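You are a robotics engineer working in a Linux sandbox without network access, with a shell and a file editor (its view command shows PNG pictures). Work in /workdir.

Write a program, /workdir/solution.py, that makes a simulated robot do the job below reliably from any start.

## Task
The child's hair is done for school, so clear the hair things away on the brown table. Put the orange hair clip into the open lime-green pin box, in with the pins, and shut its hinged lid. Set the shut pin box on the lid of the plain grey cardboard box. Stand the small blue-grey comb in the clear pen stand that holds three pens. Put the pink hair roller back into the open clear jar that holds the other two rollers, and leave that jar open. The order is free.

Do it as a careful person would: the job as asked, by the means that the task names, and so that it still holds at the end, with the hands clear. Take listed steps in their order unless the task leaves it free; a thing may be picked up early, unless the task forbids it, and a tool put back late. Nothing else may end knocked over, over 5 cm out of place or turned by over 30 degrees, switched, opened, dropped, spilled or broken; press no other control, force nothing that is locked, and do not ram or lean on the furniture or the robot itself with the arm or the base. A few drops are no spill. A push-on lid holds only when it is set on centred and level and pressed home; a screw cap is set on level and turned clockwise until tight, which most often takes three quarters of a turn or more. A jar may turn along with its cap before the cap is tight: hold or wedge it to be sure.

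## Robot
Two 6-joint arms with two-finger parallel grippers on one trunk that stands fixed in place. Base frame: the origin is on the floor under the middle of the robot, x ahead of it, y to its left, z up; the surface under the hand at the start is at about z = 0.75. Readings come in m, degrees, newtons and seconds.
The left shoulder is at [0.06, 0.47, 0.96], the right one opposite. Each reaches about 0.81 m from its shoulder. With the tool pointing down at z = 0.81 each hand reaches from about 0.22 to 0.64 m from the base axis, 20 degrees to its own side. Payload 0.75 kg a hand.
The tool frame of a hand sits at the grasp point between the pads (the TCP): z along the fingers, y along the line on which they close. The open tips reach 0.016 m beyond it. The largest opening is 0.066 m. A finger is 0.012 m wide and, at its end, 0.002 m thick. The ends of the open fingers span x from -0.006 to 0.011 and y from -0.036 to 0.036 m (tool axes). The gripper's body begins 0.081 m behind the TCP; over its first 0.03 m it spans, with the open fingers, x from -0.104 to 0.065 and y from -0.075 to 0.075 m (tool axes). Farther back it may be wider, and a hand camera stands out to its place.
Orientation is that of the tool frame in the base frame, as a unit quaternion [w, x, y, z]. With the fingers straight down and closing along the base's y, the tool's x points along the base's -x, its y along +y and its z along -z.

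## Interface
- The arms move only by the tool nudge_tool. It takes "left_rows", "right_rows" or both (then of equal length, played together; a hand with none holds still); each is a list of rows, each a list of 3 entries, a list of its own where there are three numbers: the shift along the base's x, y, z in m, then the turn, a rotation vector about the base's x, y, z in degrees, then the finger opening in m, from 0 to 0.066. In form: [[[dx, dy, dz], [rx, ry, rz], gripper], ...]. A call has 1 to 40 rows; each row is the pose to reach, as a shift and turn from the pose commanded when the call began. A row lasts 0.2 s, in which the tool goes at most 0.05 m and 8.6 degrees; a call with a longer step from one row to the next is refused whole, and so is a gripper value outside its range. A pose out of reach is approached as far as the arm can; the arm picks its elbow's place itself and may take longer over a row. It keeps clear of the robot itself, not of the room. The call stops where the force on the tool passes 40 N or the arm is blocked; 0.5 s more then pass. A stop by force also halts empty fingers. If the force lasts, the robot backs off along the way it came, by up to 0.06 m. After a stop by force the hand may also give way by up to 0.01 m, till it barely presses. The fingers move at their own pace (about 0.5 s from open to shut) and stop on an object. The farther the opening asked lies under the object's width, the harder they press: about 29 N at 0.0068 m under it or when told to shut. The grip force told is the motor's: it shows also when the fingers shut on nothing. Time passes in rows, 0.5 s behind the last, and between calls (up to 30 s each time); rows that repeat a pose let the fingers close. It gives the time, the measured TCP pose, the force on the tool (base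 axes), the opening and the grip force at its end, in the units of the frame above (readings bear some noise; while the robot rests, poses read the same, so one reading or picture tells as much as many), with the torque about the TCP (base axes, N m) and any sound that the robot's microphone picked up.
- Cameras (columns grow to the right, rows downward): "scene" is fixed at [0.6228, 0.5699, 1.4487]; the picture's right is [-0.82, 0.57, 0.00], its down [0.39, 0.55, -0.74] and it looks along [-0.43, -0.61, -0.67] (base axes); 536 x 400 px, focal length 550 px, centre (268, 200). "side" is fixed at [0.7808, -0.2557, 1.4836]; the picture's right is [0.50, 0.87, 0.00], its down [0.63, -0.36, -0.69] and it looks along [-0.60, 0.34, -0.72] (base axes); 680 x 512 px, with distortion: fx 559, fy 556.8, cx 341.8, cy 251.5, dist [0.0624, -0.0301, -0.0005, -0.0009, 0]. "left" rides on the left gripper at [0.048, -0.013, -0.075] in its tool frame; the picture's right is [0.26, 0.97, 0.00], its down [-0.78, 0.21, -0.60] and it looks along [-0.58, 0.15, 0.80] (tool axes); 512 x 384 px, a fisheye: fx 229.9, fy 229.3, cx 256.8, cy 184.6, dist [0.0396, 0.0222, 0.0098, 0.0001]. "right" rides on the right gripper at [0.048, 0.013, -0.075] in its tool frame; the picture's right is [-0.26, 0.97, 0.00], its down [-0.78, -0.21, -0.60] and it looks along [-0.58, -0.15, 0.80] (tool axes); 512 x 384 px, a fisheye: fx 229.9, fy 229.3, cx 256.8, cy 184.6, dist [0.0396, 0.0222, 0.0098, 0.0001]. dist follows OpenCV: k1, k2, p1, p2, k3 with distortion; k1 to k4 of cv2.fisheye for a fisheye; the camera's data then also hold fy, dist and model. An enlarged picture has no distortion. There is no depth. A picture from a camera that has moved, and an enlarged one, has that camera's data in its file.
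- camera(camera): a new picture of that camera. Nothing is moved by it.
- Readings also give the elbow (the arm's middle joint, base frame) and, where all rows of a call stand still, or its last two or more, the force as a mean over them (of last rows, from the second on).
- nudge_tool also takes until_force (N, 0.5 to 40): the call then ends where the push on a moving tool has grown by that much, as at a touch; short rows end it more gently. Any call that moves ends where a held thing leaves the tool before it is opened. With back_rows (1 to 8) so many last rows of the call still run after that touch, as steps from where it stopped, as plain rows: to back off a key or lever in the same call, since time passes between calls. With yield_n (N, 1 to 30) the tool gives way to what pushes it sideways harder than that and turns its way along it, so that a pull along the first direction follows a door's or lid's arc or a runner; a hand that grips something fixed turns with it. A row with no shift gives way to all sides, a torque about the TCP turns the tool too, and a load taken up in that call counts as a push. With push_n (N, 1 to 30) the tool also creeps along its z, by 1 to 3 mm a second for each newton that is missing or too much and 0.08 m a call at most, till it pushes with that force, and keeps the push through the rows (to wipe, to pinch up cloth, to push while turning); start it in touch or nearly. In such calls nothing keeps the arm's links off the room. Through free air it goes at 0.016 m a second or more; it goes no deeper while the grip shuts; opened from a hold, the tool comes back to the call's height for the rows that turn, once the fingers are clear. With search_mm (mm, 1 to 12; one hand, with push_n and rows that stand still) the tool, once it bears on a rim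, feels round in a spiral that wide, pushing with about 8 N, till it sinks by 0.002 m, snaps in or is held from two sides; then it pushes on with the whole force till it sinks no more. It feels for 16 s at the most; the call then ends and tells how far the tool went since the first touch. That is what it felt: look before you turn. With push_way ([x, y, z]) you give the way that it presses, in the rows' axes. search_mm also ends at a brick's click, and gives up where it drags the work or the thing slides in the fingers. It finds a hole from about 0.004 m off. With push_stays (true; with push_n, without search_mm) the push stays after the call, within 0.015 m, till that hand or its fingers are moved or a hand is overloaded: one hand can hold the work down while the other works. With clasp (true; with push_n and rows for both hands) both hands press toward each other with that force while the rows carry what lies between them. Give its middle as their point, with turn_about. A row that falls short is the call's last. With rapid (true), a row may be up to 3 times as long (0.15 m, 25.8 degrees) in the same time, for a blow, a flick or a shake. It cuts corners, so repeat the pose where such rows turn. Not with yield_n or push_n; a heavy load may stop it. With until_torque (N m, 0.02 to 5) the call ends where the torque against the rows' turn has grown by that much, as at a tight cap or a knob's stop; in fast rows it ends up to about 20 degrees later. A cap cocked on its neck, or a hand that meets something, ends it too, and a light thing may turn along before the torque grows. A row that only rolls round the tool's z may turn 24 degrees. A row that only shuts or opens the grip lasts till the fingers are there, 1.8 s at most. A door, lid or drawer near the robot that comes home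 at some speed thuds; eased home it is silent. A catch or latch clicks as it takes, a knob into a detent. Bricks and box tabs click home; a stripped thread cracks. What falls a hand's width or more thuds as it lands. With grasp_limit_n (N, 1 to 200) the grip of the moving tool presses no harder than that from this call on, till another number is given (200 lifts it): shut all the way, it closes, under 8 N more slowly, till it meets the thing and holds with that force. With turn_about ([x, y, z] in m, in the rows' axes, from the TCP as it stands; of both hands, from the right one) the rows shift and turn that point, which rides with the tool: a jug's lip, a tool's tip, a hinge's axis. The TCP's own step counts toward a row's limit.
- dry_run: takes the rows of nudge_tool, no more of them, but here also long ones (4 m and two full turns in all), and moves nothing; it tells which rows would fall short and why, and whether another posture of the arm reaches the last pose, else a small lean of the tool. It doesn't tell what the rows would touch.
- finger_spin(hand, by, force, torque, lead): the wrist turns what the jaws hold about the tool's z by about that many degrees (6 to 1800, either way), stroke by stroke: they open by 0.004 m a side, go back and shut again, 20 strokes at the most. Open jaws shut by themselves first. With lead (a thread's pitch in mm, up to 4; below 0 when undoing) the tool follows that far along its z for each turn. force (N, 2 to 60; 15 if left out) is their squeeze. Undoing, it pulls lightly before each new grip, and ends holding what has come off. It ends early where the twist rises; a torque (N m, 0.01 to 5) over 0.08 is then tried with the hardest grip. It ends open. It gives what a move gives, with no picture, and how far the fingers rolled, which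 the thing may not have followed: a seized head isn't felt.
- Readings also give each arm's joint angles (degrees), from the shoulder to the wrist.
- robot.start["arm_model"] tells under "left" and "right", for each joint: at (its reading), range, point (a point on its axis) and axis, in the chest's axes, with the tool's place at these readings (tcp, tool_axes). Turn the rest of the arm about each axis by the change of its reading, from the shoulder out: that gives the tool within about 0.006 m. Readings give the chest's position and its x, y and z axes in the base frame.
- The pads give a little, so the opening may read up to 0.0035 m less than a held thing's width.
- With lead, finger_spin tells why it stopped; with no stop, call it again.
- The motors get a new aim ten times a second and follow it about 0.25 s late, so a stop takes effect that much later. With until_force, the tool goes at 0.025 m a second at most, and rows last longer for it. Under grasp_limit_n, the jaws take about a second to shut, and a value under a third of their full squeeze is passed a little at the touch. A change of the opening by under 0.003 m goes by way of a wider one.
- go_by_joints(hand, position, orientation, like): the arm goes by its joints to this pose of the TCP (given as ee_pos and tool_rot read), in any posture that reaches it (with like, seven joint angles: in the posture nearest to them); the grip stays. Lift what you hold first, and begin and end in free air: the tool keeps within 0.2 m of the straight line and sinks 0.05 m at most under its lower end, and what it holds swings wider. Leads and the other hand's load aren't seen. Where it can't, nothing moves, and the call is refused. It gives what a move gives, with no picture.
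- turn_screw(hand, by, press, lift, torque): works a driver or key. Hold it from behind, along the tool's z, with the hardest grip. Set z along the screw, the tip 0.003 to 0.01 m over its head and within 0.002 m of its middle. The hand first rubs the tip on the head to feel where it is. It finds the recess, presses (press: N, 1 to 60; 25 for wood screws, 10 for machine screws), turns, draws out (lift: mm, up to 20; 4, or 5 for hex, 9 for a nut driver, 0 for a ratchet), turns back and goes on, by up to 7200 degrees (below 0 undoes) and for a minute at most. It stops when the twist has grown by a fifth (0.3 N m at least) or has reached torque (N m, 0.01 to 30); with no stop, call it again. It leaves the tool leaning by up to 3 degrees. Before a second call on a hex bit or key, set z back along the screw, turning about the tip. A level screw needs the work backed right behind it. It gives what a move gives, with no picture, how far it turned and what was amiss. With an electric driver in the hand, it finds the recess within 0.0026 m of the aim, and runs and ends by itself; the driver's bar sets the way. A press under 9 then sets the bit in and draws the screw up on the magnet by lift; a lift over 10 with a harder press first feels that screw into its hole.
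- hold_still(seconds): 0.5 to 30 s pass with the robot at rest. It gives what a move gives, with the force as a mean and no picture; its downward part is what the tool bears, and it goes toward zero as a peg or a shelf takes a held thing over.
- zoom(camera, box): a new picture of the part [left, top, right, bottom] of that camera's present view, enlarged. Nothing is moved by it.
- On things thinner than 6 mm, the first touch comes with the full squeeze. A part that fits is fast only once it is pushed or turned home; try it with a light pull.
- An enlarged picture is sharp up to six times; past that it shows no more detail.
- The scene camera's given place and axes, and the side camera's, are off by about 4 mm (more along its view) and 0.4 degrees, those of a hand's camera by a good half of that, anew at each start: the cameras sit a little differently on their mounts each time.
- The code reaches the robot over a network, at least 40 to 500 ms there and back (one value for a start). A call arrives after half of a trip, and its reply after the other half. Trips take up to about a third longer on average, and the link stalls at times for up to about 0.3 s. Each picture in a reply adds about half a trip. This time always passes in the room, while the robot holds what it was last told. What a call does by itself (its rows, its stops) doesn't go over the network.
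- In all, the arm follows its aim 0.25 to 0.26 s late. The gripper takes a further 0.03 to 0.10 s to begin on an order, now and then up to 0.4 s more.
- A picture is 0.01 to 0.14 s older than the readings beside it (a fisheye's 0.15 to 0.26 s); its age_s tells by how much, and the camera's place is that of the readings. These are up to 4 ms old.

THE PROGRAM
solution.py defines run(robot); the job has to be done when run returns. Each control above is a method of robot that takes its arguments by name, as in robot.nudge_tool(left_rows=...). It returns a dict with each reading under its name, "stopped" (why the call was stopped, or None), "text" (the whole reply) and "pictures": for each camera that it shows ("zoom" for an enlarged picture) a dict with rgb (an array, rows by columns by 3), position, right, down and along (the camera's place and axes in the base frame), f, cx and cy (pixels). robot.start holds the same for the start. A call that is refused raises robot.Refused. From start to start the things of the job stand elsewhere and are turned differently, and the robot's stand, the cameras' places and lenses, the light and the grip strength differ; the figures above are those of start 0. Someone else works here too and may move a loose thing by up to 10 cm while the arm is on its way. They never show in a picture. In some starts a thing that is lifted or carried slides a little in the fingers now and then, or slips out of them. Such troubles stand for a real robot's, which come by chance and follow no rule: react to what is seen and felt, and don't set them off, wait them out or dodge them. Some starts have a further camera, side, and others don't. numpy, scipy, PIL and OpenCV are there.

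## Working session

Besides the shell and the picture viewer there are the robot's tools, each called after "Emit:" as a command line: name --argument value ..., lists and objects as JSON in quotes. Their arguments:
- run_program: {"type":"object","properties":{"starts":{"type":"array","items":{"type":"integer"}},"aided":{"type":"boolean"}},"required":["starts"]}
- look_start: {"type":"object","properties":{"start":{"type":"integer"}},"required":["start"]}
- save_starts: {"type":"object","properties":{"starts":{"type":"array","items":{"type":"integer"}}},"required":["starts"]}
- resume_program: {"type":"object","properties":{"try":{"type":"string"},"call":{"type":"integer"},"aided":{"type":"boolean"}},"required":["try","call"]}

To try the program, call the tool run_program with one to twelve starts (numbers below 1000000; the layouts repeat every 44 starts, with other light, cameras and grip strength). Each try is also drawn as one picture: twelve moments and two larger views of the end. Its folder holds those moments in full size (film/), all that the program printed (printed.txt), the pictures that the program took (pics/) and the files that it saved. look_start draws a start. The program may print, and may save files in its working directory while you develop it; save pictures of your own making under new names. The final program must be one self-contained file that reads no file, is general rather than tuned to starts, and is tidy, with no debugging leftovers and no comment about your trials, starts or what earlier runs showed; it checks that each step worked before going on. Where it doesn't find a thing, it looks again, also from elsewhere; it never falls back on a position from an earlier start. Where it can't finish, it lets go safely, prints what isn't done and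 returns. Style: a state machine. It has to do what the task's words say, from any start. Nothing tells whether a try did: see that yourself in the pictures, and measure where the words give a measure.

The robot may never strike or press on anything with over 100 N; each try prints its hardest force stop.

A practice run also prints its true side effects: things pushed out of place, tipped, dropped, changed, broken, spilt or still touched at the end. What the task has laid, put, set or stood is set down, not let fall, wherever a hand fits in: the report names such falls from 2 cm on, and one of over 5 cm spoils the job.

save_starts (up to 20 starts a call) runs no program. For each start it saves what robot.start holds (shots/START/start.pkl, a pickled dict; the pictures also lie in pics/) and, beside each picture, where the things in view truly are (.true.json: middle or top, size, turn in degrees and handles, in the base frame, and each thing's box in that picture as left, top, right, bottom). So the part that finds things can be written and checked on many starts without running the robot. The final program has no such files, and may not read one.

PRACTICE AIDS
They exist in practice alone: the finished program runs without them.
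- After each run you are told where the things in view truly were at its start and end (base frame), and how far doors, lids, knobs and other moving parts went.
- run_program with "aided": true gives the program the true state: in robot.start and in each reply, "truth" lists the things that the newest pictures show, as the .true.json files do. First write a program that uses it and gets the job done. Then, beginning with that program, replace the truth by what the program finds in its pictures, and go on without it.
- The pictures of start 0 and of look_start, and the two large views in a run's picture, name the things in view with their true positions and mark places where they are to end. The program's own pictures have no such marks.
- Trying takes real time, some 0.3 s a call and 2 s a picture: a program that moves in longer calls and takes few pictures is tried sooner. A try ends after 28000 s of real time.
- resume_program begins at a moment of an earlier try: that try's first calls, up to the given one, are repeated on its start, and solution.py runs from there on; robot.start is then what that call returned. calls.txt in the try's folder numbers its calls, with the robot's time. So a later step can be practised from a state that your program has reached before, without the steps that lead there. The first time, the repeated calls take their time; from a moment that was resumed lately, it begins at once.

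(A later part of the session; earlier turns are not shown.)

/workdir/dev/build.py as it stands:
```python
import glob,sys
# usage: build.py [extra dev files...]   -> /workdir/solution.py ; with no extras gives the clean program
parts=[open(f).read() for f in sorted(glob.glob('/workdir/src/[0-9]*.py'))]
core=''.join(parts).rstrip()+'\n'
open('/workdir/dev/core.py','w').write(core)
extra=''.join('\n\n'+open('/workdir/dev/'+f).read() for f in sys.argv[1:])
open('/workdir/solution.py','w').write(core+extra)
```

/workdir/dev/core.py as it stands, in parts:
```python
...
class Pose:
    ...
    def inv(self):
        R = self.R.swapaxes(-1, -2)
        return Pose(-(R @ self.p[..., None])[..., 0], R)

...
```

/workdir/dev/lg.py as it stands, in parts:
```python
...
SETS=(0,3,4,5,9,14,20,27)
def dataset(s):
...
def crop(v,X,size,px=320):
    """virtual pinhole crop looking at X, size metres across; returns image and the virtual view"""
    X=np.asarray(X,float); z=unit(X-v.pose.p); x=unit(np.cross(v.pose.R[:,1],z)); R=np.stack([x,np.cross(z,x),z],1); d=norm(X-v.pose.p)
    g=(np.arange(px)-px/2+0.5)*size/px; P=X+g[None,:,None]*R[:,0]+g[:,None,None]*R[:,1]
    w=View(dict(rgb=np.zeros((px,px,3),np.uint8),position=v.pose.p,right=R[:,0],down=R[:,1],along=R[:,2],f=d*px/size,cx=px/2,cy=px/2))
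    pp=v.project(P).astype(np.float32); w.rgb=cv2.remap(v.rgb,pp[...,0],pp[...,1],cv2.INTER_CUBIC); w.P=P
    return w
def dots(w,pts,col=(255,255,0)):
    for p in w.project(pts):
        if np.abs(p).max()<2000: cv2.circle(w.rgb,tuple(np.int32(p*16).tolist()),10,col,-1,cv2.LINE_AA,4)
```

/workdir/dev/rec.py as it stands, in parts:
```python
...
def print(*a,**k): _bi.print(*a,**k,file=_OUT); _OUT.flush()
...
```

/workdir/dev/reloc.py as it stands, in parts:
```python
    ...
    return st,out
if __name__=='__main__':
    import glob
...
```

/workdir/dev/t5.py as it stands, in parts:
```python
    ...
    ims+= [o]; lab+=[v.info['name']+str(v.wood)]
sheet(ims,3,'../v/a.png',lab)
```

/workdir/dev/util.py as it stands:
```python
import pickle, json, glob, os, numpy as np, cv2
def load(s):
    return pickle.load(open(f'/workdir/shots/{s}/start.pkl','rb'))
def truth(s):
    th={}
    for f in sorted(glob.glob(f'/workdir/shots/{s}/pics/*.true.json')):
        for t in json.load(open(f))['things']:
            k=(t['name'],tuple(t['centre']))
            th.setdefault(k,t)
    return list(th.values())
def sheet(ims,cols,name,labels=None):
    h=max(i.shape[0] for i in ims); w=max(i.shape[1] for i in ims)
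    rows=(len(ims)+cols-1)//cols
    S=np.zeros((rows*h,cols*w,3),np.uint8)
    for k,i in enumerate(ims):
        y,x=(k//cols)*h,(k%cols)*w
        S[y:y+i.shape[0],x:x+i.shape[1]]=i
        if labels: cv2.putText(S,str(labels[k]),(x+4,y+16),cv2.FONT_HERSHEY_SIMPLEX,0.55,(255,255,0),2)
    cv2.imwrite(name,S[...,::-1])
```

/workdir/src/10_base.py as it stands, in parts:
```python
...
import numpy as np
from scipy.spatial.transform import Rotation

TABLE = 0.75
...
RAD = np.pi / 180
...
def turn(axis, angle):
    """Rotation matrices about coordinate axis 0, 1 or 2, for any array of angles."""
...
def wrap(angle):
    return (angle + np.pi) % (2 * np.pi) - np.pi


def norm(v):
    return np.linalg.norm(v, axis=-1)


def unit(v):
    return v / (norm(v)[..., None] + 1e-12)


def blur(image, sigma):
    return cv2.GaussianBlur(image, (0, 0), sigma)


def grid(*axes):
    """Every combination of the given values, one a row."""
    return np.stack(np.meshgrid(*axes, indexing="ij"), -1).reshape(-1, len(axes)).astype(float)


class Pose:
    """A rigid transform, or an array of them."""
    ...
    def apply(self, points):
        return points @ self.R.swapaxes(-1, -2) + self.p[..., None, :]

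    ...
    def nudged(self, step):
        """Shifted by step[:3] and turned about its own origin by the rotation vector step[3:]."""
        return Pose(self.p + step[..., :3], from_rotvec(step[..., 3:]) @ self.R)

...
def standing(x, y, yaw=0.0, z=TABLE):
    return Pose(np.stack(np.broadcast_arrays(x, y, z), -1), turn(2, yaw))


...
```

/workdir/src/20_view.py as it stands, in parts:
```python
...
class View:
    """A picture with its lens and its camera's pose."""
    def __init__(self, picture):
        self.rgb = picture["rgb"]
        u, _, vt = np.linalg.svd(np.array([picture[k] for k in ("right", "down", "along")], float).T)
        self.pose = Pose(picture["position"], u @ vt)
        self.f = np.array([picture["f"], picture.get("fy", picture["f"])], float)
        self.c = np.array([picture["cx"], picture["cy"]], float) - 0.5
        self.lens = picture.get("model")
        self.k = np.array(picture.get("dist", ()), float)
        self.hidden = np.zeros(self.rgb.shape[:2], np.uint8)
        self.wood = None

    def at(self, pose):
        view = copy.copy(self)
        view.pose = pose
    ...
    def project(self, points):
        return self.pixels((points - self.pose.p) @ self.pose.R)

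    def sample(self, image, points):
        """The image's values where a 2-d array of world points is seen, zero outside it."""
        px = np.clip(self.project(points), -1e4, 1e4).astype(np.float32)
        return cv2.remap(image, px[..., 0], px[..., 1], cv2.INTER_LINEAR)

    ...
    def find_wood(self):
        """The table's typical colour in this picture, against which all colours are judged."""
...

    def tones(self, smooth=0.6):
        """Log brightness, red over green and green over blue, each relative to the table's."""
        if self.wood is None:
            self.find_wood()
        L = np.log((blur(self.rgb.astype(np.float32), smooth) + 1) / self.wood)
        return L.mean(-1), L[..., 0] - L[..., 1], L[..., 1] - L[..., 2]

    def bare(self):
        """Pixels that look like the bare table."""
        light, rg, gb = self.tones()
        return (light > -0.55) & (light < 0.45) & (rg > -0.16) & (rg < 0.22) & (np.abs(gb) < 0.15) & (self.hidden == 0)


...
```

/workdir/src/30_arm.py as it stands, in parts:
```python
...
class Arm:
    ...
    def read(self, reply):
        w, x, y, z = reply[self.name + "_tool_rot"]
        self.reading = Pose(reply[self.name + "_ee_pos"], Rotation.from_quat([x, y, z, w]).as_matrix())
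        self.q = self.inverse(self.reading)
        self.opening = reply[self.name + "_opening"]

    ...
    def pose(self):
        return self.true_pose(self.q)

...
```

View /workdir/v/a.png

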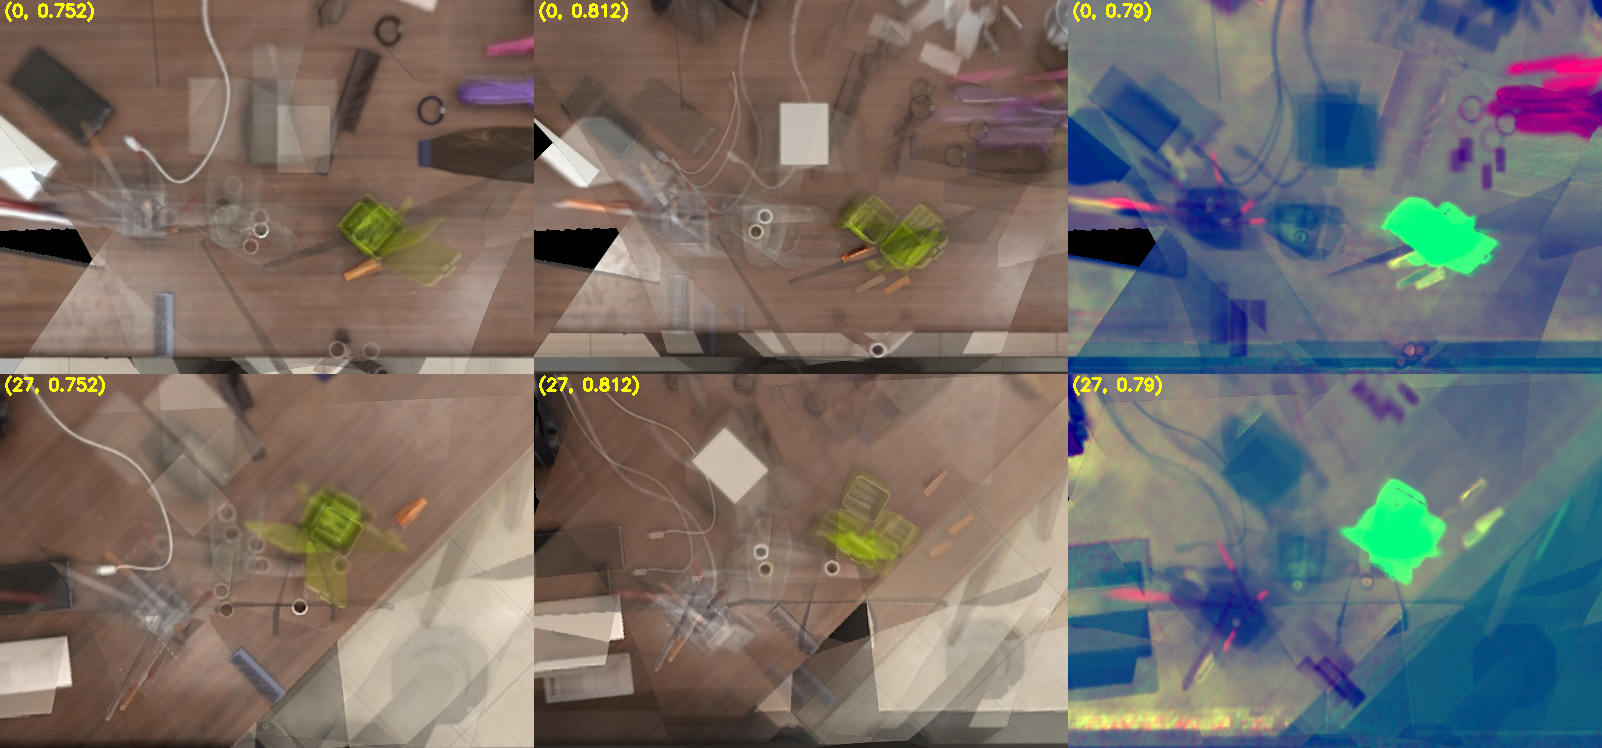

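```bash
cd /workdir; cat > src/40_things.py <<'E'
# ---------------------------------------------------------------- the things and how they look

def outline(length, width, radius, z):
    """A level rounded rectangle, centred, its length along x."""
    angles = (np.arange(4)[:, None] + np.linspace(0, 1, 5)).ravel() * np.pi / 2
    corners = np.repeat([[1, 1], [-1, 1], [-1, -1], [1, -1]], 5, 0) * [length / 2 - radius, width / 2 - radius]
    return np.c_[corners + radius * np.c_[np.cos(angles), np.sin(angles)], np.full(20, z)]


def circle(radius, z):
    return outline(2 * radius, 2 * radius, radius, z)


def prism(length, width, radius, low, high):
    return np.vstack([outline(length, width, radius, z) for z in (low, high)])


def greenness(view):
    r, g, b = view.relative().transpose(2, 0, 1)
    return np.clip(np.minimum(g - b, 2.5 * (g - r) + 0.3) - 0.12, 0, None)


def orangeness(view):
    r, g, b = view.relative().transpose(2, 0, 1)
    return 2 * np.clip(np.minimum(r - g, 1.5 * (g - b)) - 0.06, 0, None)


def blueness(view):
    _, rg, gb = view.tones()
    return 3 * np.clip(np.minimum(-gb, -1.5 * rg), -0.1, 0.5)


def paleness(view):
    light, rg, _ = view.tones()
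    return light + 2 * np.clip(-rg, 0, 0.3)


def brightness(view):
    return view.tones()[0]


def haze(view):
    light, rg, _ = view.tones()
    return 8 * np.clip(-rg, -0.1, 0.25) + 1.0 * light


class Shape:
    """A thing's model, with its origin under its middle.

    The cue is high on the thing and low around it. Solids are convex and known by their silhouettes; rims are
    level loops, with the sign of the cue's step from outside to inside. A lid is a solid that turns on HINGE.
    """

    def __init__(self, cue, solids=(), rims=(), lid=None, turns=2):
        self.cue, self.solids, self.rims, self.lid, self.turns = cue, list(solids), list(rims), lid, turns

    def parts(self, angle):
        lid = [] if self.lid is None else [lid_pose(angle).apply(self.lid)]
        return self.solids + lid + [loop for loop, _ in self.rims]


def lid_pose(angle):
    """The pin box lid's frame in the box's; the lid reaches along its -y."""
    return Pose(HINGE, turn(0, -angle))


HINGE = np.array([0, 0.030, 0.02])
ROLLER_RADIUS, ROLLER_HEIGHT = 0.01075, 0.06
JAR_RADIUS, JAR_HEIGHT, JAR_FLOOR = 0.0325, 0.089, 0.004
STAND_SIDE, STAND_HEIGHT, STAND_FLOOR = 0.0685, 0.077, 0.003
GREY_BOX_HEIGHT = 0.063
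RING = [(circle(ROLLER_RADIUS, ROLLER_HEIGHT), 1), (circle(0.008, ROLLER_HEIGHT), -1)]

SHAPES = {
    "pin box": Shape(greenness, [prism(0.063, 0.053, 0.008, 0, 0.018)], turns=1,
                     lid=prism(0.063, 0.053, 0.008, -0.002, 0.003) - [0, 0.03, 0]),
    "clip": Shape(orangeness, [prism(0.05, 0.012, 0.001, 0, 0.006)]),
    "comb": Shape(blueness, [prism(0.098, 0.029, 0.001, 0, 0.003)]),
    "grey box": Shape(paleness, rims=[(outline(0.092, 0.072, 0.001, GREY_BOX_HEIGHT), 1)]),
    "roller": Shape(brightness, rims=RING, turns=0),
    "jar": Shape(haze, [prism(0.066, 0.066, 0.033, 0, JAR_HEIGHT)], turns=0),
    "stand": Shape(haze, [prism(STAND_SIDE, STAND_SIDE, 0.003, 0, STAND_HEIGHT)], turns=4),
}
E
cat > src/50_sight.py <<'E'


# ---------------------------------------------------------------- finding things in pictures

Sighting = namedtuple("Sighting", "pose angle quality")


def on_table(shift, twist):
    """The ways, one a row, in which a standing thing's pose may be off."""
    return np.array([[shift, 0, 0, 0, 0, 0], [0, shift, 0, 0, 0, 0], [0, 0, 0, 0, 0, twist]])


def edge_probes(view, shape, parts):
    """Points along the edges that the view shows: two corners each, the share between them, and a sign."""
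    probes, first = [], 0
    signs = [1] * (len(parts) - len(shape.rims)) + [sign for _, sign in shape.rims]
    for part, sign in zip(parts, signs):
        ring = cv2.convexHull(np.float32(view.project(part)), returnPoints=False).ravel()
        ends = np.roll(ring, -1)
        run = np.r_[0, np.cumsum(norm(part[ends] - part[ring]) + 1e-9)]
        at = np.interp(np.arange(0.0007, run[-1], min(0.003, run[-1] / 32)), run, np.arange(len(run)))
        edge = at.astype(int)
        probes.append(np.c_[first + ring[edge], first + ends[edge], at - edge, np.full(len(at), sign)])
        first += len(part)
    a, b, share, sign = np.vstack(probes).T
    return a.astype(int), b.astype(int), share[:, None], sign[:, None]


def edge_profiles(view, shape, parts, moved, reach, width):
    """How edge-like the picture is across each probe, and how far each of the moved models shifts the probe."""
    a, b, share, sign = edge_probes(view, shape, parts)
    corners = np.vstack(parts)
    along = unit(corners[b] - corners[a])
    points = corners[a] + share * (corners[b] - corners[a])
    px = view.project(points)
    tangent = unit(view.project(points + 1e-4 * along) - px)
    normal = tangent[:, ::-1] * [1, -1]
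    scale = view.f[0] / np.median(norm(points - view.pose.p))
    span, sigma = int(2 * reach * scale) + 12, max(2 * width * scale, 1.2)
    across = px[:, None] + normal[:, None] * np.arange(-span, span + 1)[:, None] / 2
    lines = [np.float32(np.clip(across + k * tangent[:, None], -1e4, 1e4)) for k in (-1.3, 0, 1.3)]
    values = np.mean([cv2.remap(view.cue(shape.cue), line, None, cv2.INTER_LINEAR) for line in lines], 0)
    shown = cv2.remap(view.cue(View.shown), lines[1], None, cv2.INTER_NEAREST)
    step = -np.gradient(gaussian_filter1d(values, sigma, axis=1), axis=1) * 2.5 * sigma * sign
    shown = minimum_filter1d(shown, 2 * int(sigma) + 3, axis=1)
    response = np.where(step > 0, 1, 0.3) * step / (np.abs(step) + 0.4) * shown
    shifts = ((view.project(moved[:, a] + share * (moved[:, b] - moved[:, a])) - px) * normal).sum(-1) * 2
    return response, shown[:, span], shifts, min(scale / 1500, 1)


def fit(views, shape, pose, modes, angle=0.0, sweep=0.0):
    """The pose near the given one, within about two of each mode, at which the model's edges meet the pictures'."""
    random = np.random.default_rng(0)
    count, at = len(modes) + 1, np.zeros(len(modes) + 1)

    def placed(x):
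        return [pose.nudged(x[:-1] @ modes).apply(part) for part in shape.parts(angle + x[-1] * sweep)]

    quality, scale = 0.0, 1.0
    while True:
        parts = placed(at)
        moved = np.array([np.vstack(placed(at + 0.01 * e)) for e in np.eye(count)])
        reach = 100 * scale * norm(norm(moved - np.vstack(parts)).T).max()
        looks = [edge_profiles(v, shape, parts, moved, 2.5 * reach, 0.15 * reach) for v in views]
        seen = sum(weight * shown.sum() for _, shown, _, weight in looks)
        if seen < 0.15 * max(len(shown) * weight for _, shown, _, weight in looks):
            return Sighting(pose, angle, 0.0)

        def rate(steps):
            total = 0
            for response, _, shifts, weight in looks:
                rows, columns = response.shape
                index = np.clip(100 * np.float32(steps) @ np.float32(shifts) + columns / 2, 0, columns - 1)
                total = total + weight * response[np.arange(rows), index.astype(np.int32)].sum(1)
            return total / seen - 0.002 * ((at + steps) ** 2).sum(1)

        steps = np.vstack([np.zeros(count), random.uniform(-2, 2, (250 * count, count)) * scale])
        for keep, spread in ((12, 0.3), (6, 0.12), (3, 0.05)):
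            steps = steps[np.argsort(-rate(steps))[:keep]]
            steps = np.vstack([steps, np.repeat(steps, 300 // keep, 0) + random.normal(size=(300, count)) * spread * scale])
        rating = rate(steps)
        at, quality = at + steps[np.argsort(-rating)[:8]].mean(0), rating.max()
        if reach < 0.002:
            return Sighting(pose.nudged(at[:-1] @ modes), angle + at[-1] * sweep, quality)
        scale *= 0.3


def candidates(views, shape, count, near=None, z=TABLE):
    """The likeliest standing poses of a thing, from matching its outlines to the pictures laid on their levels."""
    cell = 0.001 if shape.rims is RING else 0.002
    low, high = (np.array([0.17, -0.4]), np.array([0.78, 0.48])) if near is None else (near[:2] - 0.17, near[:2] + 0.17)
    xs, ys = (np.arange(a, b, cell) for a, b in zip(low, high))
    loops = shape.rims + [(loop, 1) for solid in shape.solids for loop in np.split(solid, 2)]
    layers = []
    for loop, _ in loops:
        points = grid(xs, ys, [z + loop[0, 2]]).reshape(len(xs), len(ys), 3)
        slopes, seen = 0, 0.5
        for view in views:
            shown = cv2.erode(view.sample(view.cue(View.shown), points), np.ones((5, 5)))
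            step = np.array(np.gradient(blur(view.sample(view.cue(shape.cue), points), 0.8))) * 3
            slopes, seen = slopes + shown * step / (np.hypot(*step) + 0.4), seen + shown
        layers.append(np.float32(slopes / np.sqrt(seen * np.maximum(seen, 0.5 + 0.6 * len(views)))))
    half = int(max(norm(loop[:, :2]).max() for loop, _ in loops) / cell) + 4
    yaws = np.arange(0, 2 * np.pi / max(shape.turns, 2), 7.5 * RAD) if shape.turns else [0.0]
    scores = np.zeros((len(yaws), len(xs), len(ys)), np.float32)
    for score, yaw in zip(scores, yaws):
        for layer, (loop, sign) in zip(layers, loops):
            corners = ((loop @ turn(2, yaw).T)[:, 1::-1] / cell + half) * 16
            inside = cv2.fillConvexPoly(np.zeros((2 * half + 1,) * 2, np.uint8), np.int32(corners), 255, cv2.LINE_8, 4)
            kernels = np.float32(np.gradient(blur(np.float32(inside), 0.8)))
            kernels *= sign / np.hypot(*kernels).sum() / len(loops)
            score += sum(cv2.filter2D(g, -1, k, borderType=cv2.BORDER_CONSTANT) for g, k in zip(layer, kernels))
    best, found = scores.max(0), []
    for _ in range(count):
        i, j = np.unravel_index(best.argmax(), best.shape)
        found.append(Sighting(standing(xs[i], ys[j], yaws[scores[:, i, j].argmax()], z), 0.0, float(best[i, j])))
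        cv2.circle(best, (int(j), int(i)), int(0.012 / cell), -1, -1)
    return found
E
python3 - <<'E'
p='/workdir/src/20_view.py'; s=open(p).read()
s=s.replace('''        self.wood = None

''','''        self.wood = None
        self.cues = {}

''',1)
a=s.index('    def tones'); b=s.index('    def bare')
s=s[:a]+'''    def relative(self, smooth=0.6):
        """Red, green and blue, each relative to the table's."""
        if self.wood is None:
            self.find_wood()
        return (blur(self.rgb.astype(np.float32), smooth) + 1) / self.wood

    def tones(self, smooth=0.6):
        """Log brightness, red over green and green over blue."""
        L = np.log(self.relative(smooth))
        return L.mean(-1), L[..., 0] - L[..., 1], L[..., 1] - L[..., 2]

    def shown(self):
        return 1 - cv2.dilate(self.hidden, np.ones((3, 3), np.uint8))

    def cue(self, function):
        """A function of the whole picture, worked out once."""
        if function not in self.cues:
            self.cues[function] = np.float32(function(self))
        return self.cues[function]

'''+s[b:]
open(p,'w').write(s)
p='/workdir/src/10_base.py'; s=open(p).read()
s=s.replace("from scipy.spatial.transform","from scipy.ndimage import gaussian_filter1d, minimum_filter1d\nfrom scipy.spatial.transform")
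open(p,'w').write(s)
p='/workdir/src/30_arm.py'; s=open(p).read()
open(p,'w').write(s.rstrip()+'\n\n\n')
E
python3 dev/build.py; cd dev; cat >> lg.py <<'E'
NAMES={'pin box':'pin box','clip':'orange hair clip','comb':'fine comb','grey box':'gift box lid','roller':'hair roller','jar':'roller jar','stand':'pen stand'}
def true_pose(T,n):
    t=T[NAMES[n]][0]; yaw=t['yaw']*RAD+{'comb':np.pi/2,'grey box':np.pi/2}.get(n,0)
    return standing(*t['centre'][:2],yaw)
E
cat > t7.py <<'E'
from lg import *
import time
for s in SETS:
    T,V=dataset(s); W=[v for v in V if v.info['name']=='survey']+[V[1]]
    out=[]
    for n,sh in SHAPES.items():
        if NAMES[n] not in T: continue
        t0=time.time(); C=candidates(W,sh,5); P=true_pose(T,n); d=[norm(c.pose.p-P.p) for c in C]; k=int(np.argmin(d))
        other=max([c.quality for c,e in zip(C,d) if e>0.04]+[0])
        out.append('%s #%d %.0fmm %.0f° %.2f/%.2f'%(n,k,d[k]*1e3,(wrap((C[k].pose.yaw-P.yaw)*max(sh.turns,2))/max(sh.turns,2)/RAD if sh.turns else 0),C[k].quality,other))
    print(s,' | '.join(out),'%.1fs'%(time.time()-t0))
E
python3 t7.py
```

```text
0 pin box #0 5mm -2° 0.21/0.00 | clip #0 6mm -3° 0.22/0.00 | comb #0 4mm 0° 0.31/0.00 | grey box #0 6mm 0° 0.50/0.00 | roller #0 6mm 0° 0.16/0.09 | jar #0 4mm 0° 0.25/0.15 | stand #0 4mm 0° 0.20/0.18 0.4s
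3 pin box #1 6mm 80° 0.13/0.12 | clip #0 11mm -4° 0.28/0.00 | comb #0 10mm 0° 0.46/0.00 | grey box #4 5mm -90° 0.23/0.00 | roller #0 11mm 0° 0.12/0.10 | jar #0 10mm 0° 0.20/0.14 | stand #0 11mm 0° 0.21/0.18 0.4s
4 pin box #0 9mm -5° 0.17/0.11 | clip #2 5mm -4° 0.24/0.00 | comb #1 6mm 0° 0.32/0.00 | grey box #2 7mm 0° 0.24/0.00 | roller #0 10mm 0° 0.16/0.06 | jar #0 7mm 0° 0.25/0.17 | stand #0 7mm 0° 0.23/0.20 0.4s
5 pin box #0 7mm 4° 0.24/0.00 | clip #0 4mm 1° 0.16/0.06 | comb #0 5mm 0° 0.43/0.00 | grey box #0 4mm 0° 0.46/0.00 | roller #0 5mm 0° 0.15/0.06 | jar #0 4mm 0° 0.26/0.15 | stand #0 6mm 0° 0.25/0.18 0.4s
9 pin box #1 1mm 2° 0.13/0.00 | clip #0 14mm -2° 0.25/0.00 | comb #2 10mm 0° 0.24/0.00 | grey box #4 2mm -90° 0.21/0.00 | roller #0 13mm 0° 0.10/0.09 | jar #0 13mm 0° 0.18/0.17 | stand #0 11mm 0° 0.20/0.19 0.4s
14 pin box #0 8mm 2° 0.26/0.14 | clip #0 4mm -4° 0.35/0.00 | comb #0 9mm 0° 0.34/0.00 | grey box #0 6mm 0° 0.46/0.00 | roller #0 9mm 0° 0.14/0.07 | jar #0 7mm 0° 0.14/0.13 | stand #1 9mm 0° 0.19/0.21 0.4s
20 pin box #0 4mm -1° 0.20/0.00 | clip #1 5mm -0° 0.16/0.00 | comb #0 7mm 0° 0.40/0.00 | grey box #0 6mm 0° 0.48/0.00 | roller #0 6mm 0° 0.16/0.07 | jar #0 7mm 0° 0.21/0.15 | stand #0 7mm 0° 0.23/0.21 0.4s
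27 pin box #0 9mm 1° 0.20/0.00 | clip #0 5mm 4° 0.28/0.00 | comb #0 8mm 0° 0.40/0.00 | grey box #0 7mm 0° 0.44/0.00 | roller #0 8mm 0° 0.15/0.07 | jar #0 8mm 0° 0.19/0.14 | stand #0 8mm 0° 0.22/0.21 0.4s
```

```bash
cd /workdir/dev; cat > t8.py <<'E'
from lg import *
import sys
def draw(v,sh,S,size,px=300):
    parts=[S.pose.apply(p) for p in sh.parts(S.angle)]; A=np.vstack(parts); w=crop(v,(A.min(0)+A.max(0))/2,size,px)
    a,b,t,_=edge_probes(v,sh,parts); dots(w,A[a]+t*(A[b]-A[a]),(0,255,255)); return w.rgb
if __name__=='__main__':
    ims=[];lab=[]
    for s in (3,4,9,27):
        T,V=dataset(s); W=[v for v in V if v.info['name']=='survey']+[V[1]]; print(T['gift box lid'])
        sh=SHAPES['grey box']; C=candidates(W,sh,5)
        for v in W+[v for v in V if v.info['name']=='gift box lid']: ims.append(draw(v,sh,C[0],0.2)); lab.append(s)
    sheet(ims,6,'../v/a.png',lab)
E
python3 t8.py
```

```text
[{'name': 'gift box lid', 'centre': [0.601, 0.163, 0.811], 'size': [0.072, 0.092, 0.005], 'yaw': -45.0, 'tilt': 0, 'foot_top_z': [0.808, 0.813], 'box': [198, 192, 251, 233]}]
[{'name': 'gift box lid', 'centre': [0.601, 0.092, 0.811], 'size': [0.072, 0.092, 0.005], 'yaw': -45.0, 'tilt': 0, 'foot_top_z': [0.808, 0.813], 'box': [201, 199, 263, 245]}]
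[{'name': 'gift box lid', 'centre': [0.59, 0.09, 0.811], 'size': [0.072, 0.092, 0.005], 'yaw': -90.0, 'tilt': 0, 'foot_top_z': [0.808, 0.813], 'box': [168, 182, 208, 224]}]
[{'name': 'gift box lid', 'centre': [0.601, 0.163, 0.811], 'size': [0.072, 0.092, 0.005], 'yaw': -45.0, 'tilt': 0, 'foot_top_z': [0.808, 0.813], 'box': [217, 214, 265, 250]}]
```

View /workdir/v/a.png

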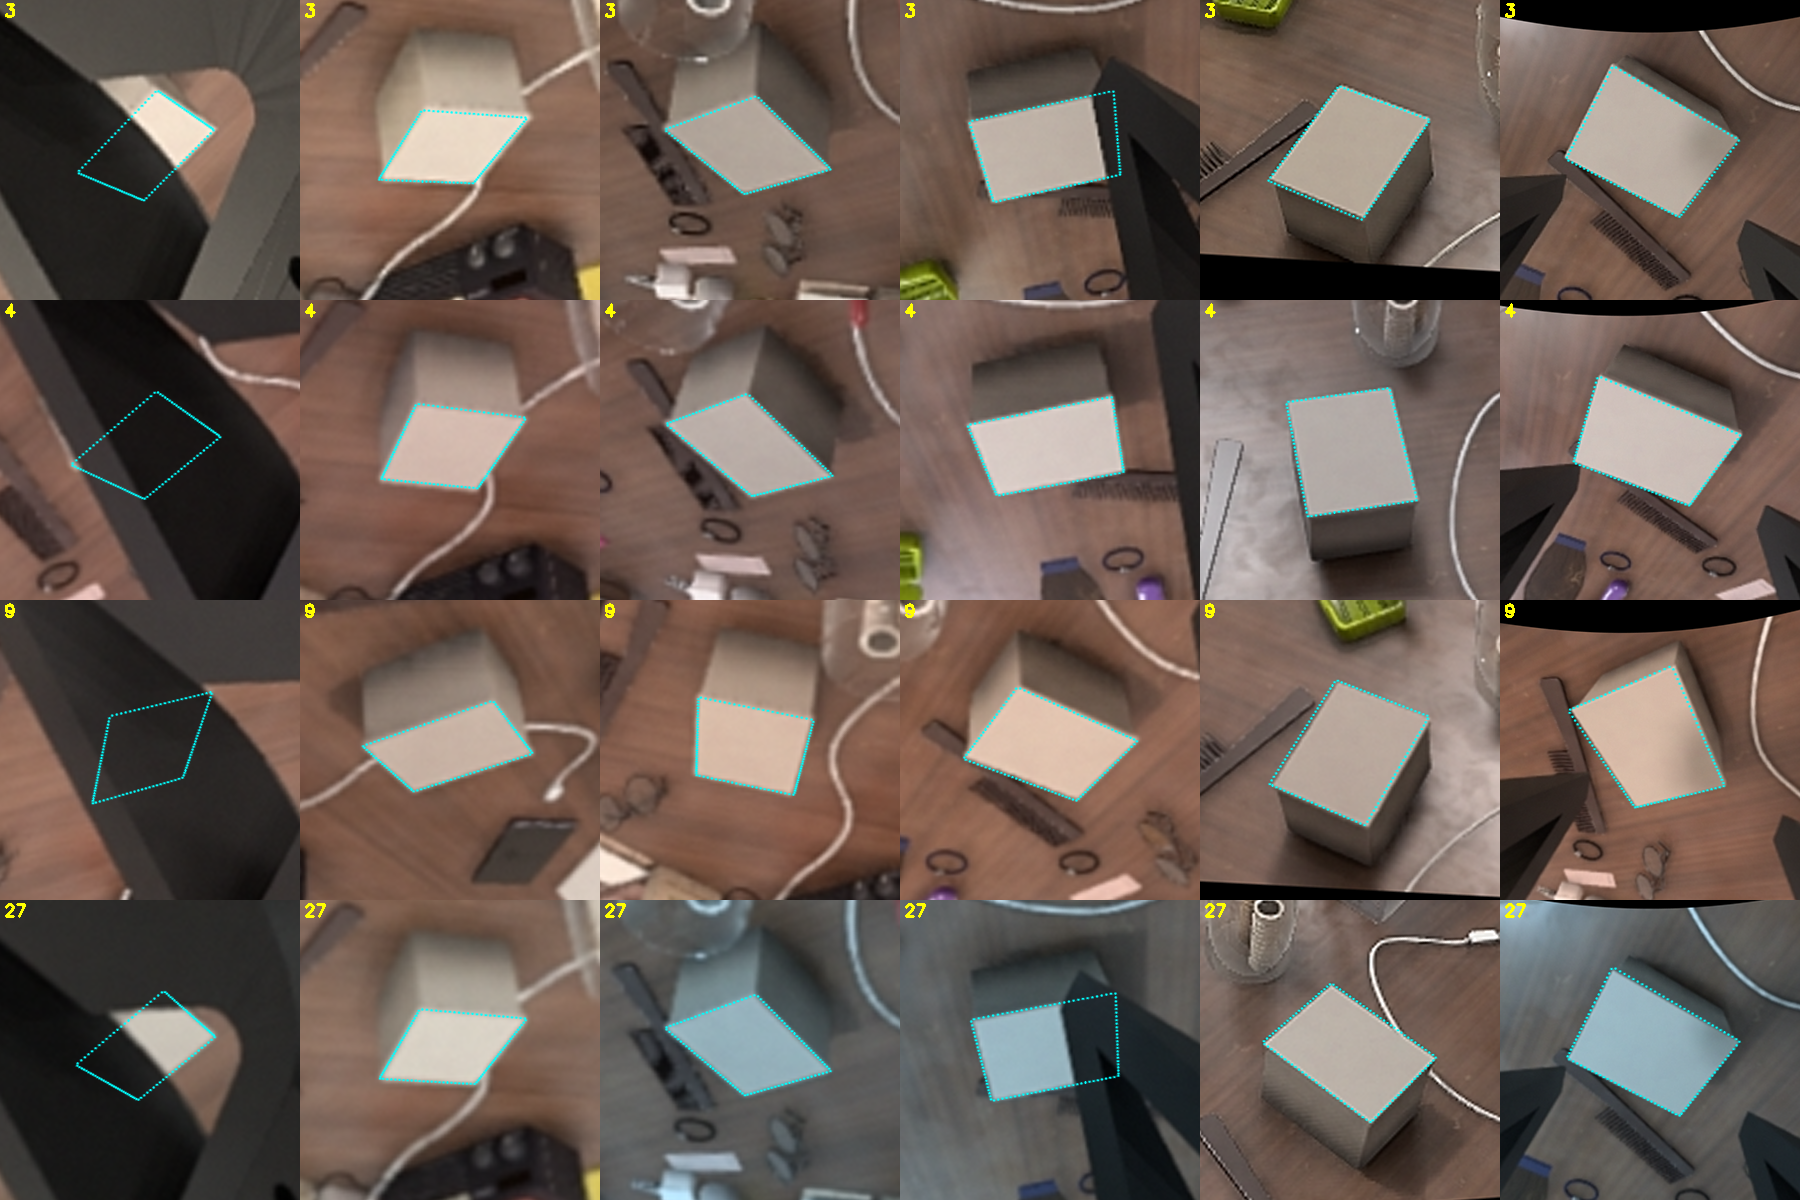

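```bash
cd /workdir/dev; cat > t9.py <<'E'
from t8 import *
import time
ims=[];lab=[]
names=sys.argv[1].split(',')
for n in names:
  for s in SETS:
    T,V=dataset(s); W=[v for v in V if v.info['name']=='survey']+[V[1]]; sh=SHAPES[n]
    if NAMES[n] not in T: continue
    P=true_pose(T,n); t0=time.time()
    C=[c for c in candidates(W,sh,8) if norm(c.pose.p-P.p)<0.02][:1]
    F=[fit(W,sh,c.pose@standing(0,0,k*np.pi/2,0),on_table(0.005,6*RAD),101*RAD,8*RAD) for c in C for k in range(4 if n=='pin box' else 1)]
    f=max(F,key=lambda f:f.quality); txt='%s %d coarse q %s'%(n,s,np.array([f.quality for f in F]))+' vs truth %s %.1f°'%((f.pose.p-P.p)[:2]*1e3,wrap(2*(f.pose.yaw-P.yaw))/2/RAD)
    for v in [v for v in V if v.info['name'].startswith(NAMES[n])]:
        g=fit([v],sh,f.pose,on_table(0.003,3*RAD),f.angle,3*RAD); txt+=' | q %.2f d %s %.1f° lid %.0f'%(g.quality,(g.pose.p-f.pose.p)[:2]*1e3,wrap(g.pose.yaw-f.pose.yaw)/RAD,g.angle/RAD)
        ims.append(draw(v,sh,g,{'clip':0.07,'roller':0.05}.get(n,0.13),420)); lab.append(s)
    print(txt,'%.1fs'%(time.time()-t0))
sheet(ims,4,'../v/a.png',lab)
E
python3 t9.py 'pin box,clip'
```

```text
pin box 0 coarse q [0.35 0.15 0.2  0.22] vs truth [-0.55  4.85] 0.3° | q 0.35 d [-0.17  0.37] 0.3° lid 104 1.0s
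pin box 3 coarse q [0.23 0.18 0.41 0.16] vs truth [-10.56   1.05] 0.6° | q 0.35 d [1.24 1.14] 1.0° lid 110 1.0s
pin box 4 coarse q [0.21 0.14 0.34 0.15] vs truth [ -2.22 -10.58] -1.3° | q 0.30 d [-0.32  3.77] -1.6° lid 113 0.9s
pin box 5 coarse q [0.36 0.15 0.19 0.17] vs truth [4.11 3.23] -0.1° | q 0.35 d [-0.49 -0.06] -0.2° lid 105 1.0s
pin box 9 coarse q [0.36 0.16 0.22 0.16] vs truth [-10.99  -8.28] -0.4° | q 0.36 d [-0.16  1.16] 0.5° lid 105 1.0s
pin box 14 coarse q [0.42 0.21 0.25 0.21] vs truth [ 4.81 -4.95] 0.6° | q 0.41 d [-0.43  0.18] -0.4° lid 105 1.0s
pin box 20 coarse q [0.37 0.18 0.21 0.15] vs truth [-6.65 -2.71] 1.0° | q 0.24 d [-2.33 -1.75] 0.1° lid 101 1.0s
pin box 27 coarse q [0.36 0.18 0.19 0.18] vs truth [ 1.52 -6.76] -0.1° | q 0.29 d [2.37 0.43] 1.7° lid 107 0.9s
clip 0 coarse q [0.23] vs truth [-0.06  6.11] -3.5° | q 0.40 d [ 0.9  -0.83] 4.5° lid 100 0.6s
clip 3 coarse q [0.31] vs truth [-10.14   2.02] -1.7° | q 0.40 d [-0.23  0.46] -0.7° lid 102 0.6s
clip 4 coarse q [0.36] vs truth [-3.11 -9.8 ] -1.4° | q 0.36 d [0.53 0.59] 1.5° lid 102 0.6s
clip 5 coarse q [0.18] vs truth [1.83 4.43] -2.8° | q 0.30 d [ 0.79 -1.47] 2.3° lid 101 0.6s
clip 9 coarse q [0.24] vs truth [-11.26  -9.18] -2.2° | q 0.38 d [1.14 0.12] 3.3° lid 103 0.6s
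clip 14 coarse q [0.34] vs truth [ 5.47 -3.1 ] -3.3° | q 0.29 d [-0.18 -0.57] 3.9° lid 100 0.6s
clip 20 coarse q [0.26] vs truth [-6.57 -3.46] 1.4° | q 0.43 d [0.85 0.3 ] -0.8° lid 99 0.6s
clip 27 coarse q [0.3] vs truth [ 2.66 -5.48] 0.5° | q 0.38 d [0.08 1.08] -2.3° lid 100 0.6s
```

View /workdir/v/a.png

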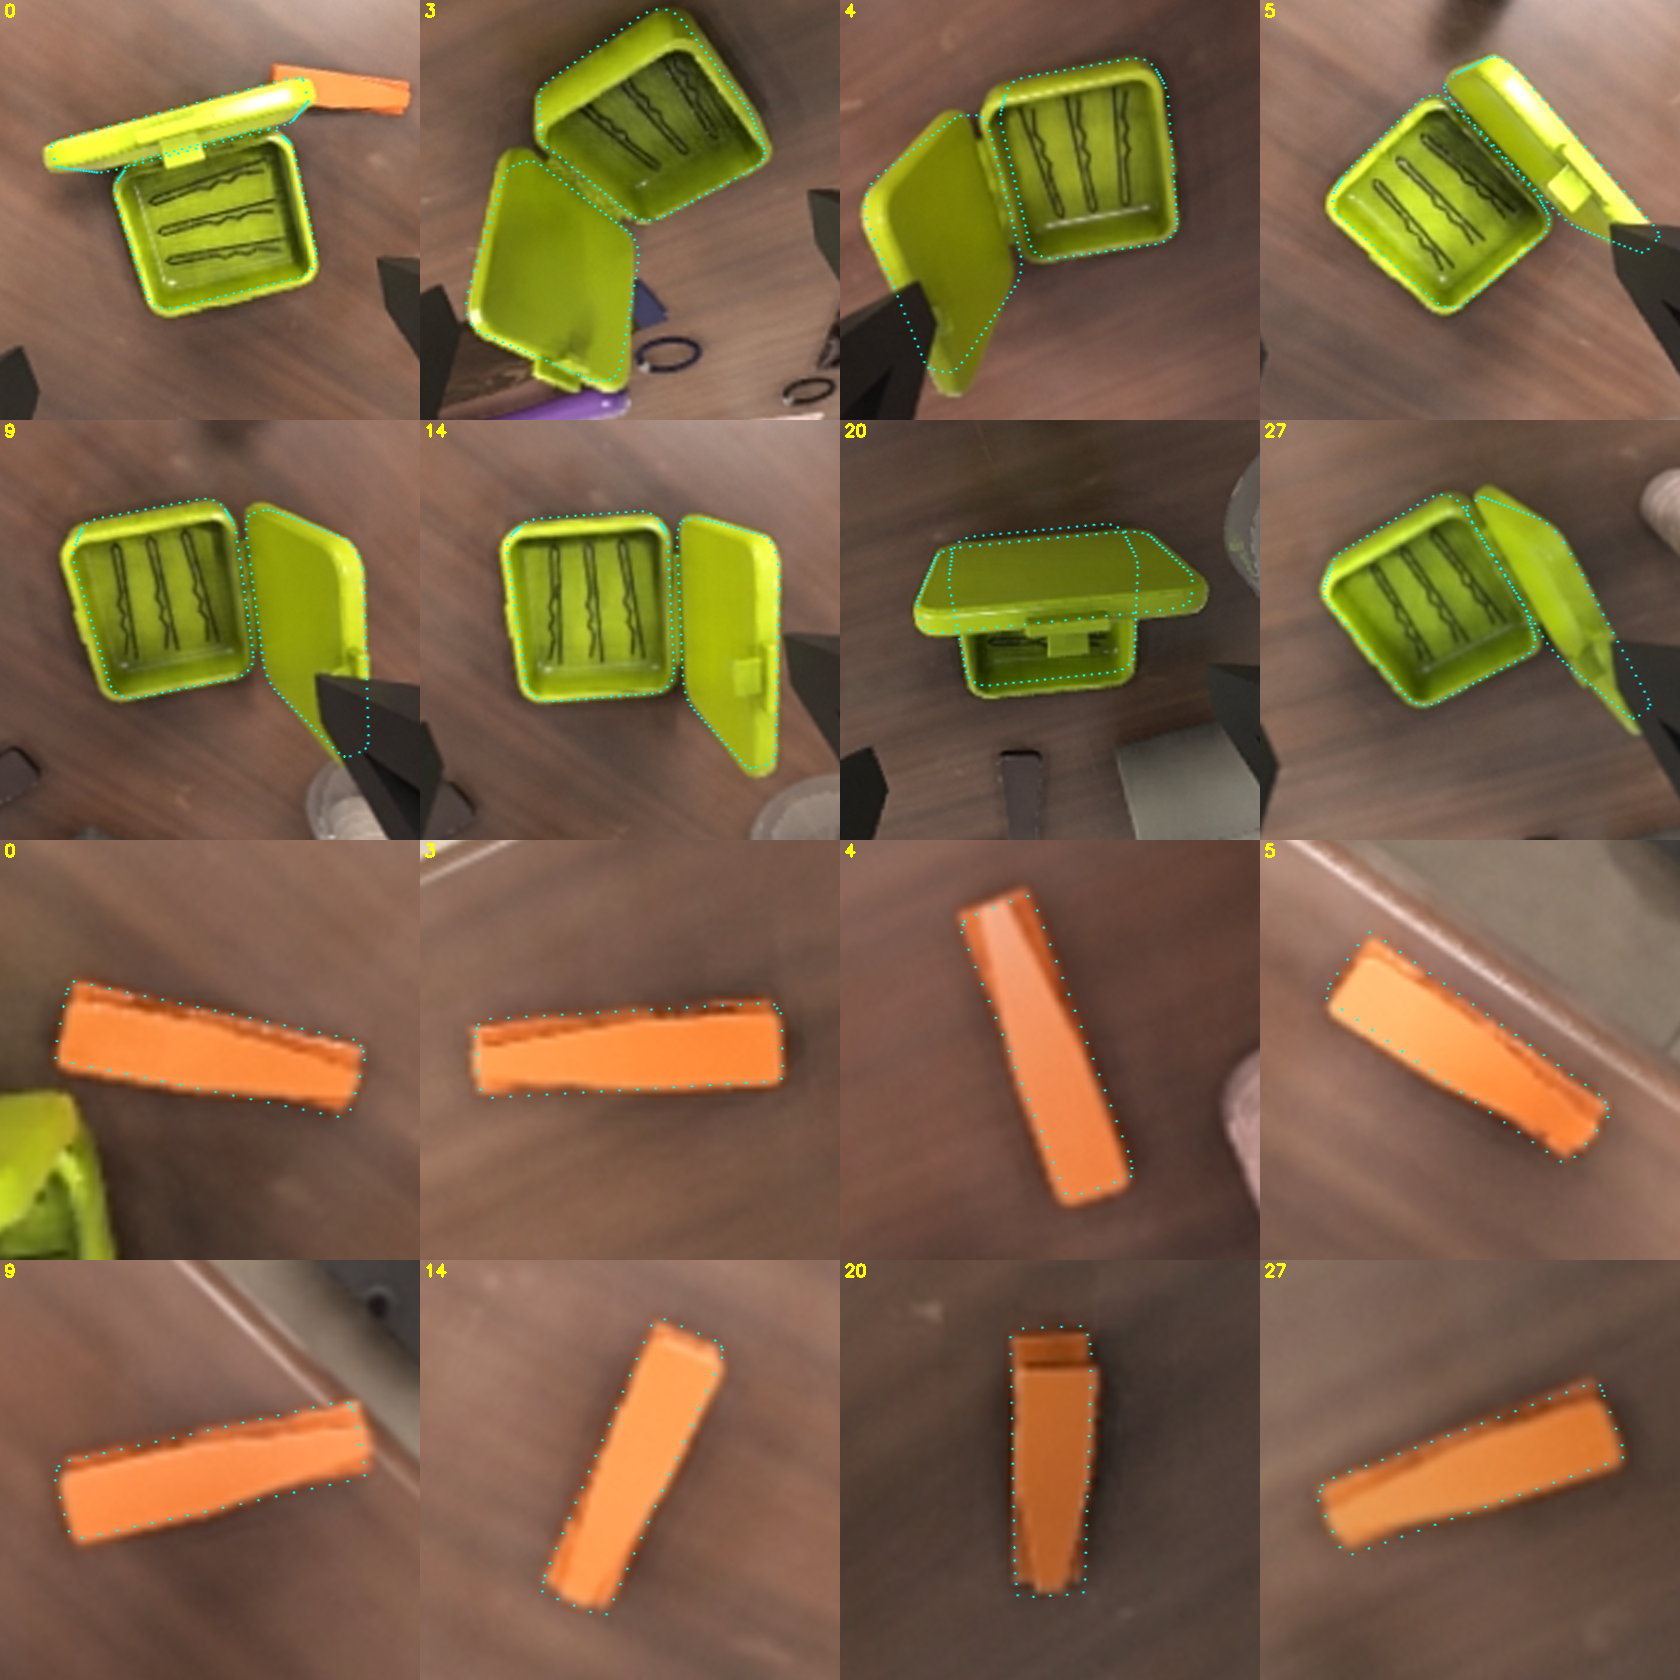

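```bash
cd /workdir/dev; cat > dims.py <<'E'
from t8 import *
import core
def calib(name,make,d0,labels,angle=0,flip=1,iters=8,sig=0.002):
    data=[]
    for s in SETS:
        T,V=dataset(s); W=[v for v in V if v.info['name']=='survey']+[V[1]]
        if NAMES[name] not in T: continue
        sh=make(np.array(d0)); P=true_pose(T,name)
        c=[c for c in candidates(W,SHAPES[name],8) if norm(c.pose.p-P.p)<0.02][0]
        close=[v for v in V if v.info['name'].startswith(NAMES[name]) and not(s==27 and 'low' in v.info['name'])]
        F=[fit(W+close,sh,Pose(c.pose.p,P.R)@standing(0,0,k*2*np.pi/flip,0),on_table(0.004,2*RAD),angle) for k in range(flip)]
        k=np.argmax([f.quality for f in F]); print(s,k,[round(float(f.quality),2) for f in F])
        data.append([F[k].pose,W+close])
    d=np.array(d0,float); n=len(d); M=on_table(1,1)
    for it in range(iters):
        A=[];b=[];w=[]
        for i,(P,Vs) in enumerate(data):
            def placed(dd,x): return [P.nudged(x@M).apply(p) for p in make(dd).parts(angle)]
            parts=placed(d,np.zeros(3)); e=1e-5
            moved=np.array([np.vstack(placed(d+e*u,np.zeros(3))) for u in np.eye(n)]+[np.vstack(placed(d,e*u)) for u in np.eye(3)])
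            for v in Vs:
                r,shown,sh_,wt=edge_profiles(v,make(d),parts,moved,0.003,0.0003)
                c=r.shape[1]//2; sc=v.f[0]/norm(v.pose.p-P.p)*2; t=np.arange(r.shape[1])-c
                lim=max(sc*(0.003 if it<3 else 0.0015),3); rr=r*(np.abs(t)<=lim); k=rr.argmax(1).clip(1,r.shape[1]-2); R=np.arange(len(k))
                y0,y1,y2=r[R,k-1],r[R,k],r[R,k+1]; off=t[k]+np.clip(0.5*(y0-y2)/(y0-2*y1+y2-1e-9),-1,1); ok=(y1>0.2)&(np.abs(t[k])<lim-1)
                J=np.zeros((len(k),n+3*len(data))); J[:,:n]=sh_[:n].T/e; J[:,n+3*i:n+3*i+3]=sh_[n:].T/e
                A.append(J[ok]); b.append(off[ok]); w.append(y1[ok]/(1+(off[ok]/2)**2))
        A,b,w=np.vstack(A),np.concatenate(b),np.concatenate(w); H=(A*w[:,None]).T@A/10; g=(A*w[:,None]).T@b/10
        H[range(n),range(n)]+=1/sig**2; g[:n]-=(d-d0)/sig**2
        x=np.linalg.solve(H,g); d+=x[:n]
        for i in range(len(data)): data[i][0]=data[i][0].nudged(x[n+3*i:n+3*i+3]@M)
    print('rms px',np.sqrt((w*b*b).sum()/w.sum())/2)
    for l,v,s in zip(labels.split(),d,np.sqrt(np.diag(np.linalg.inv(H)))): print('  %s %.1f ±%.1f'%(l,v*1e3,s*1e3))
    return d,data
if __name__=='__main__':
    which=sys.argv[1]
    if which=='box':
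        def make(d): return Shape(greenness,[prism(d[0],d[1],d[2],0,d[3])],lid=prism(d[4],d[5],d[6],d[7],d[8])-[0,d[9],0])
        d,data=calib('pin box',make,[0.063,0.056,0.008,0.019,0.064,0.057,0.008,-0.001,0.004,0.03],'L W r h lL lW lr lo hi ly',101.1*RAD); ang=101.1*RAD; size=0.13; nm='pin box'
    if which=='clip':
        def make(d): return Shape(orangeness,[np.vstack([prism(d[0],d[1],0.0005,0,d[2]),[[x,s*y/2,z] for x,y,z in ((-d[3],d[4],d[5]),(0,d[4],d[6])) for s in(1,-1)]])])
        d,data=calib('clip',make,[0.05,0.012,0.002,0.024,0.012,0.009,0.007],'L W h xr wr zr zm',0,2,sig=0.003); ang=0; size=0.07; nm='orange hair clip'
    ims=[draw([v for v in Vs if v.info['name']==nm][0],make(d),Sighting(P,ang,0),size,400) for P,Vs in data]
    sheet(ims,4,'../v/%s.png'%which)
E
python3 dims.py box; python3 dims.py clip; python3 -c "
import cv2,numpy as np
cv2.imwrite('../v/a.png',np.vstack([cv2.imread('../v/box.png'),cv2.imread('../v/clip.png')]))"
```

```text
0 0 [0.36]
3 0 [0.39]
4 0 [0.32]
5 0 [0.36]
9 0 [0.37]
14 0 [0.43]
20 0 [0.36]
27 0 [0.35]
rms px 0.3318695651321406
  L 62.2 ±0.3
  W 55.5 ±0.4
  r 7.8 ±0.6
  h 19.9 ±0.3
  lL 63.9 ±0.3
  lW 57.0 ±0.6
  lr 7.7 ±0.7
  lo 1.0 ±0.2
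  hi 6.7 ±0.2
  ly 30.8 ±0.2
0 1 [0.26, 0.3]
3 1 [0.32, 0.34]
4 1 [0.34, 0.36]
5 1 [0.2, 0.21]
9 1 [0.26, 0.3]
14 1 [0.31, 0.33]
20 1 [0.31, 0.35]
27 1 [0.3, 0.34]
rms px 0.3690897927737989
  L 49.6 ±0.6
  W 11.2 ±0.4
  h 2.2 ±1.0
  xr 23.8 ±0.7
  wr 14.0 ±0.4
  zr 11.2 ±1.3
  zm 7.2 ±1.0
```

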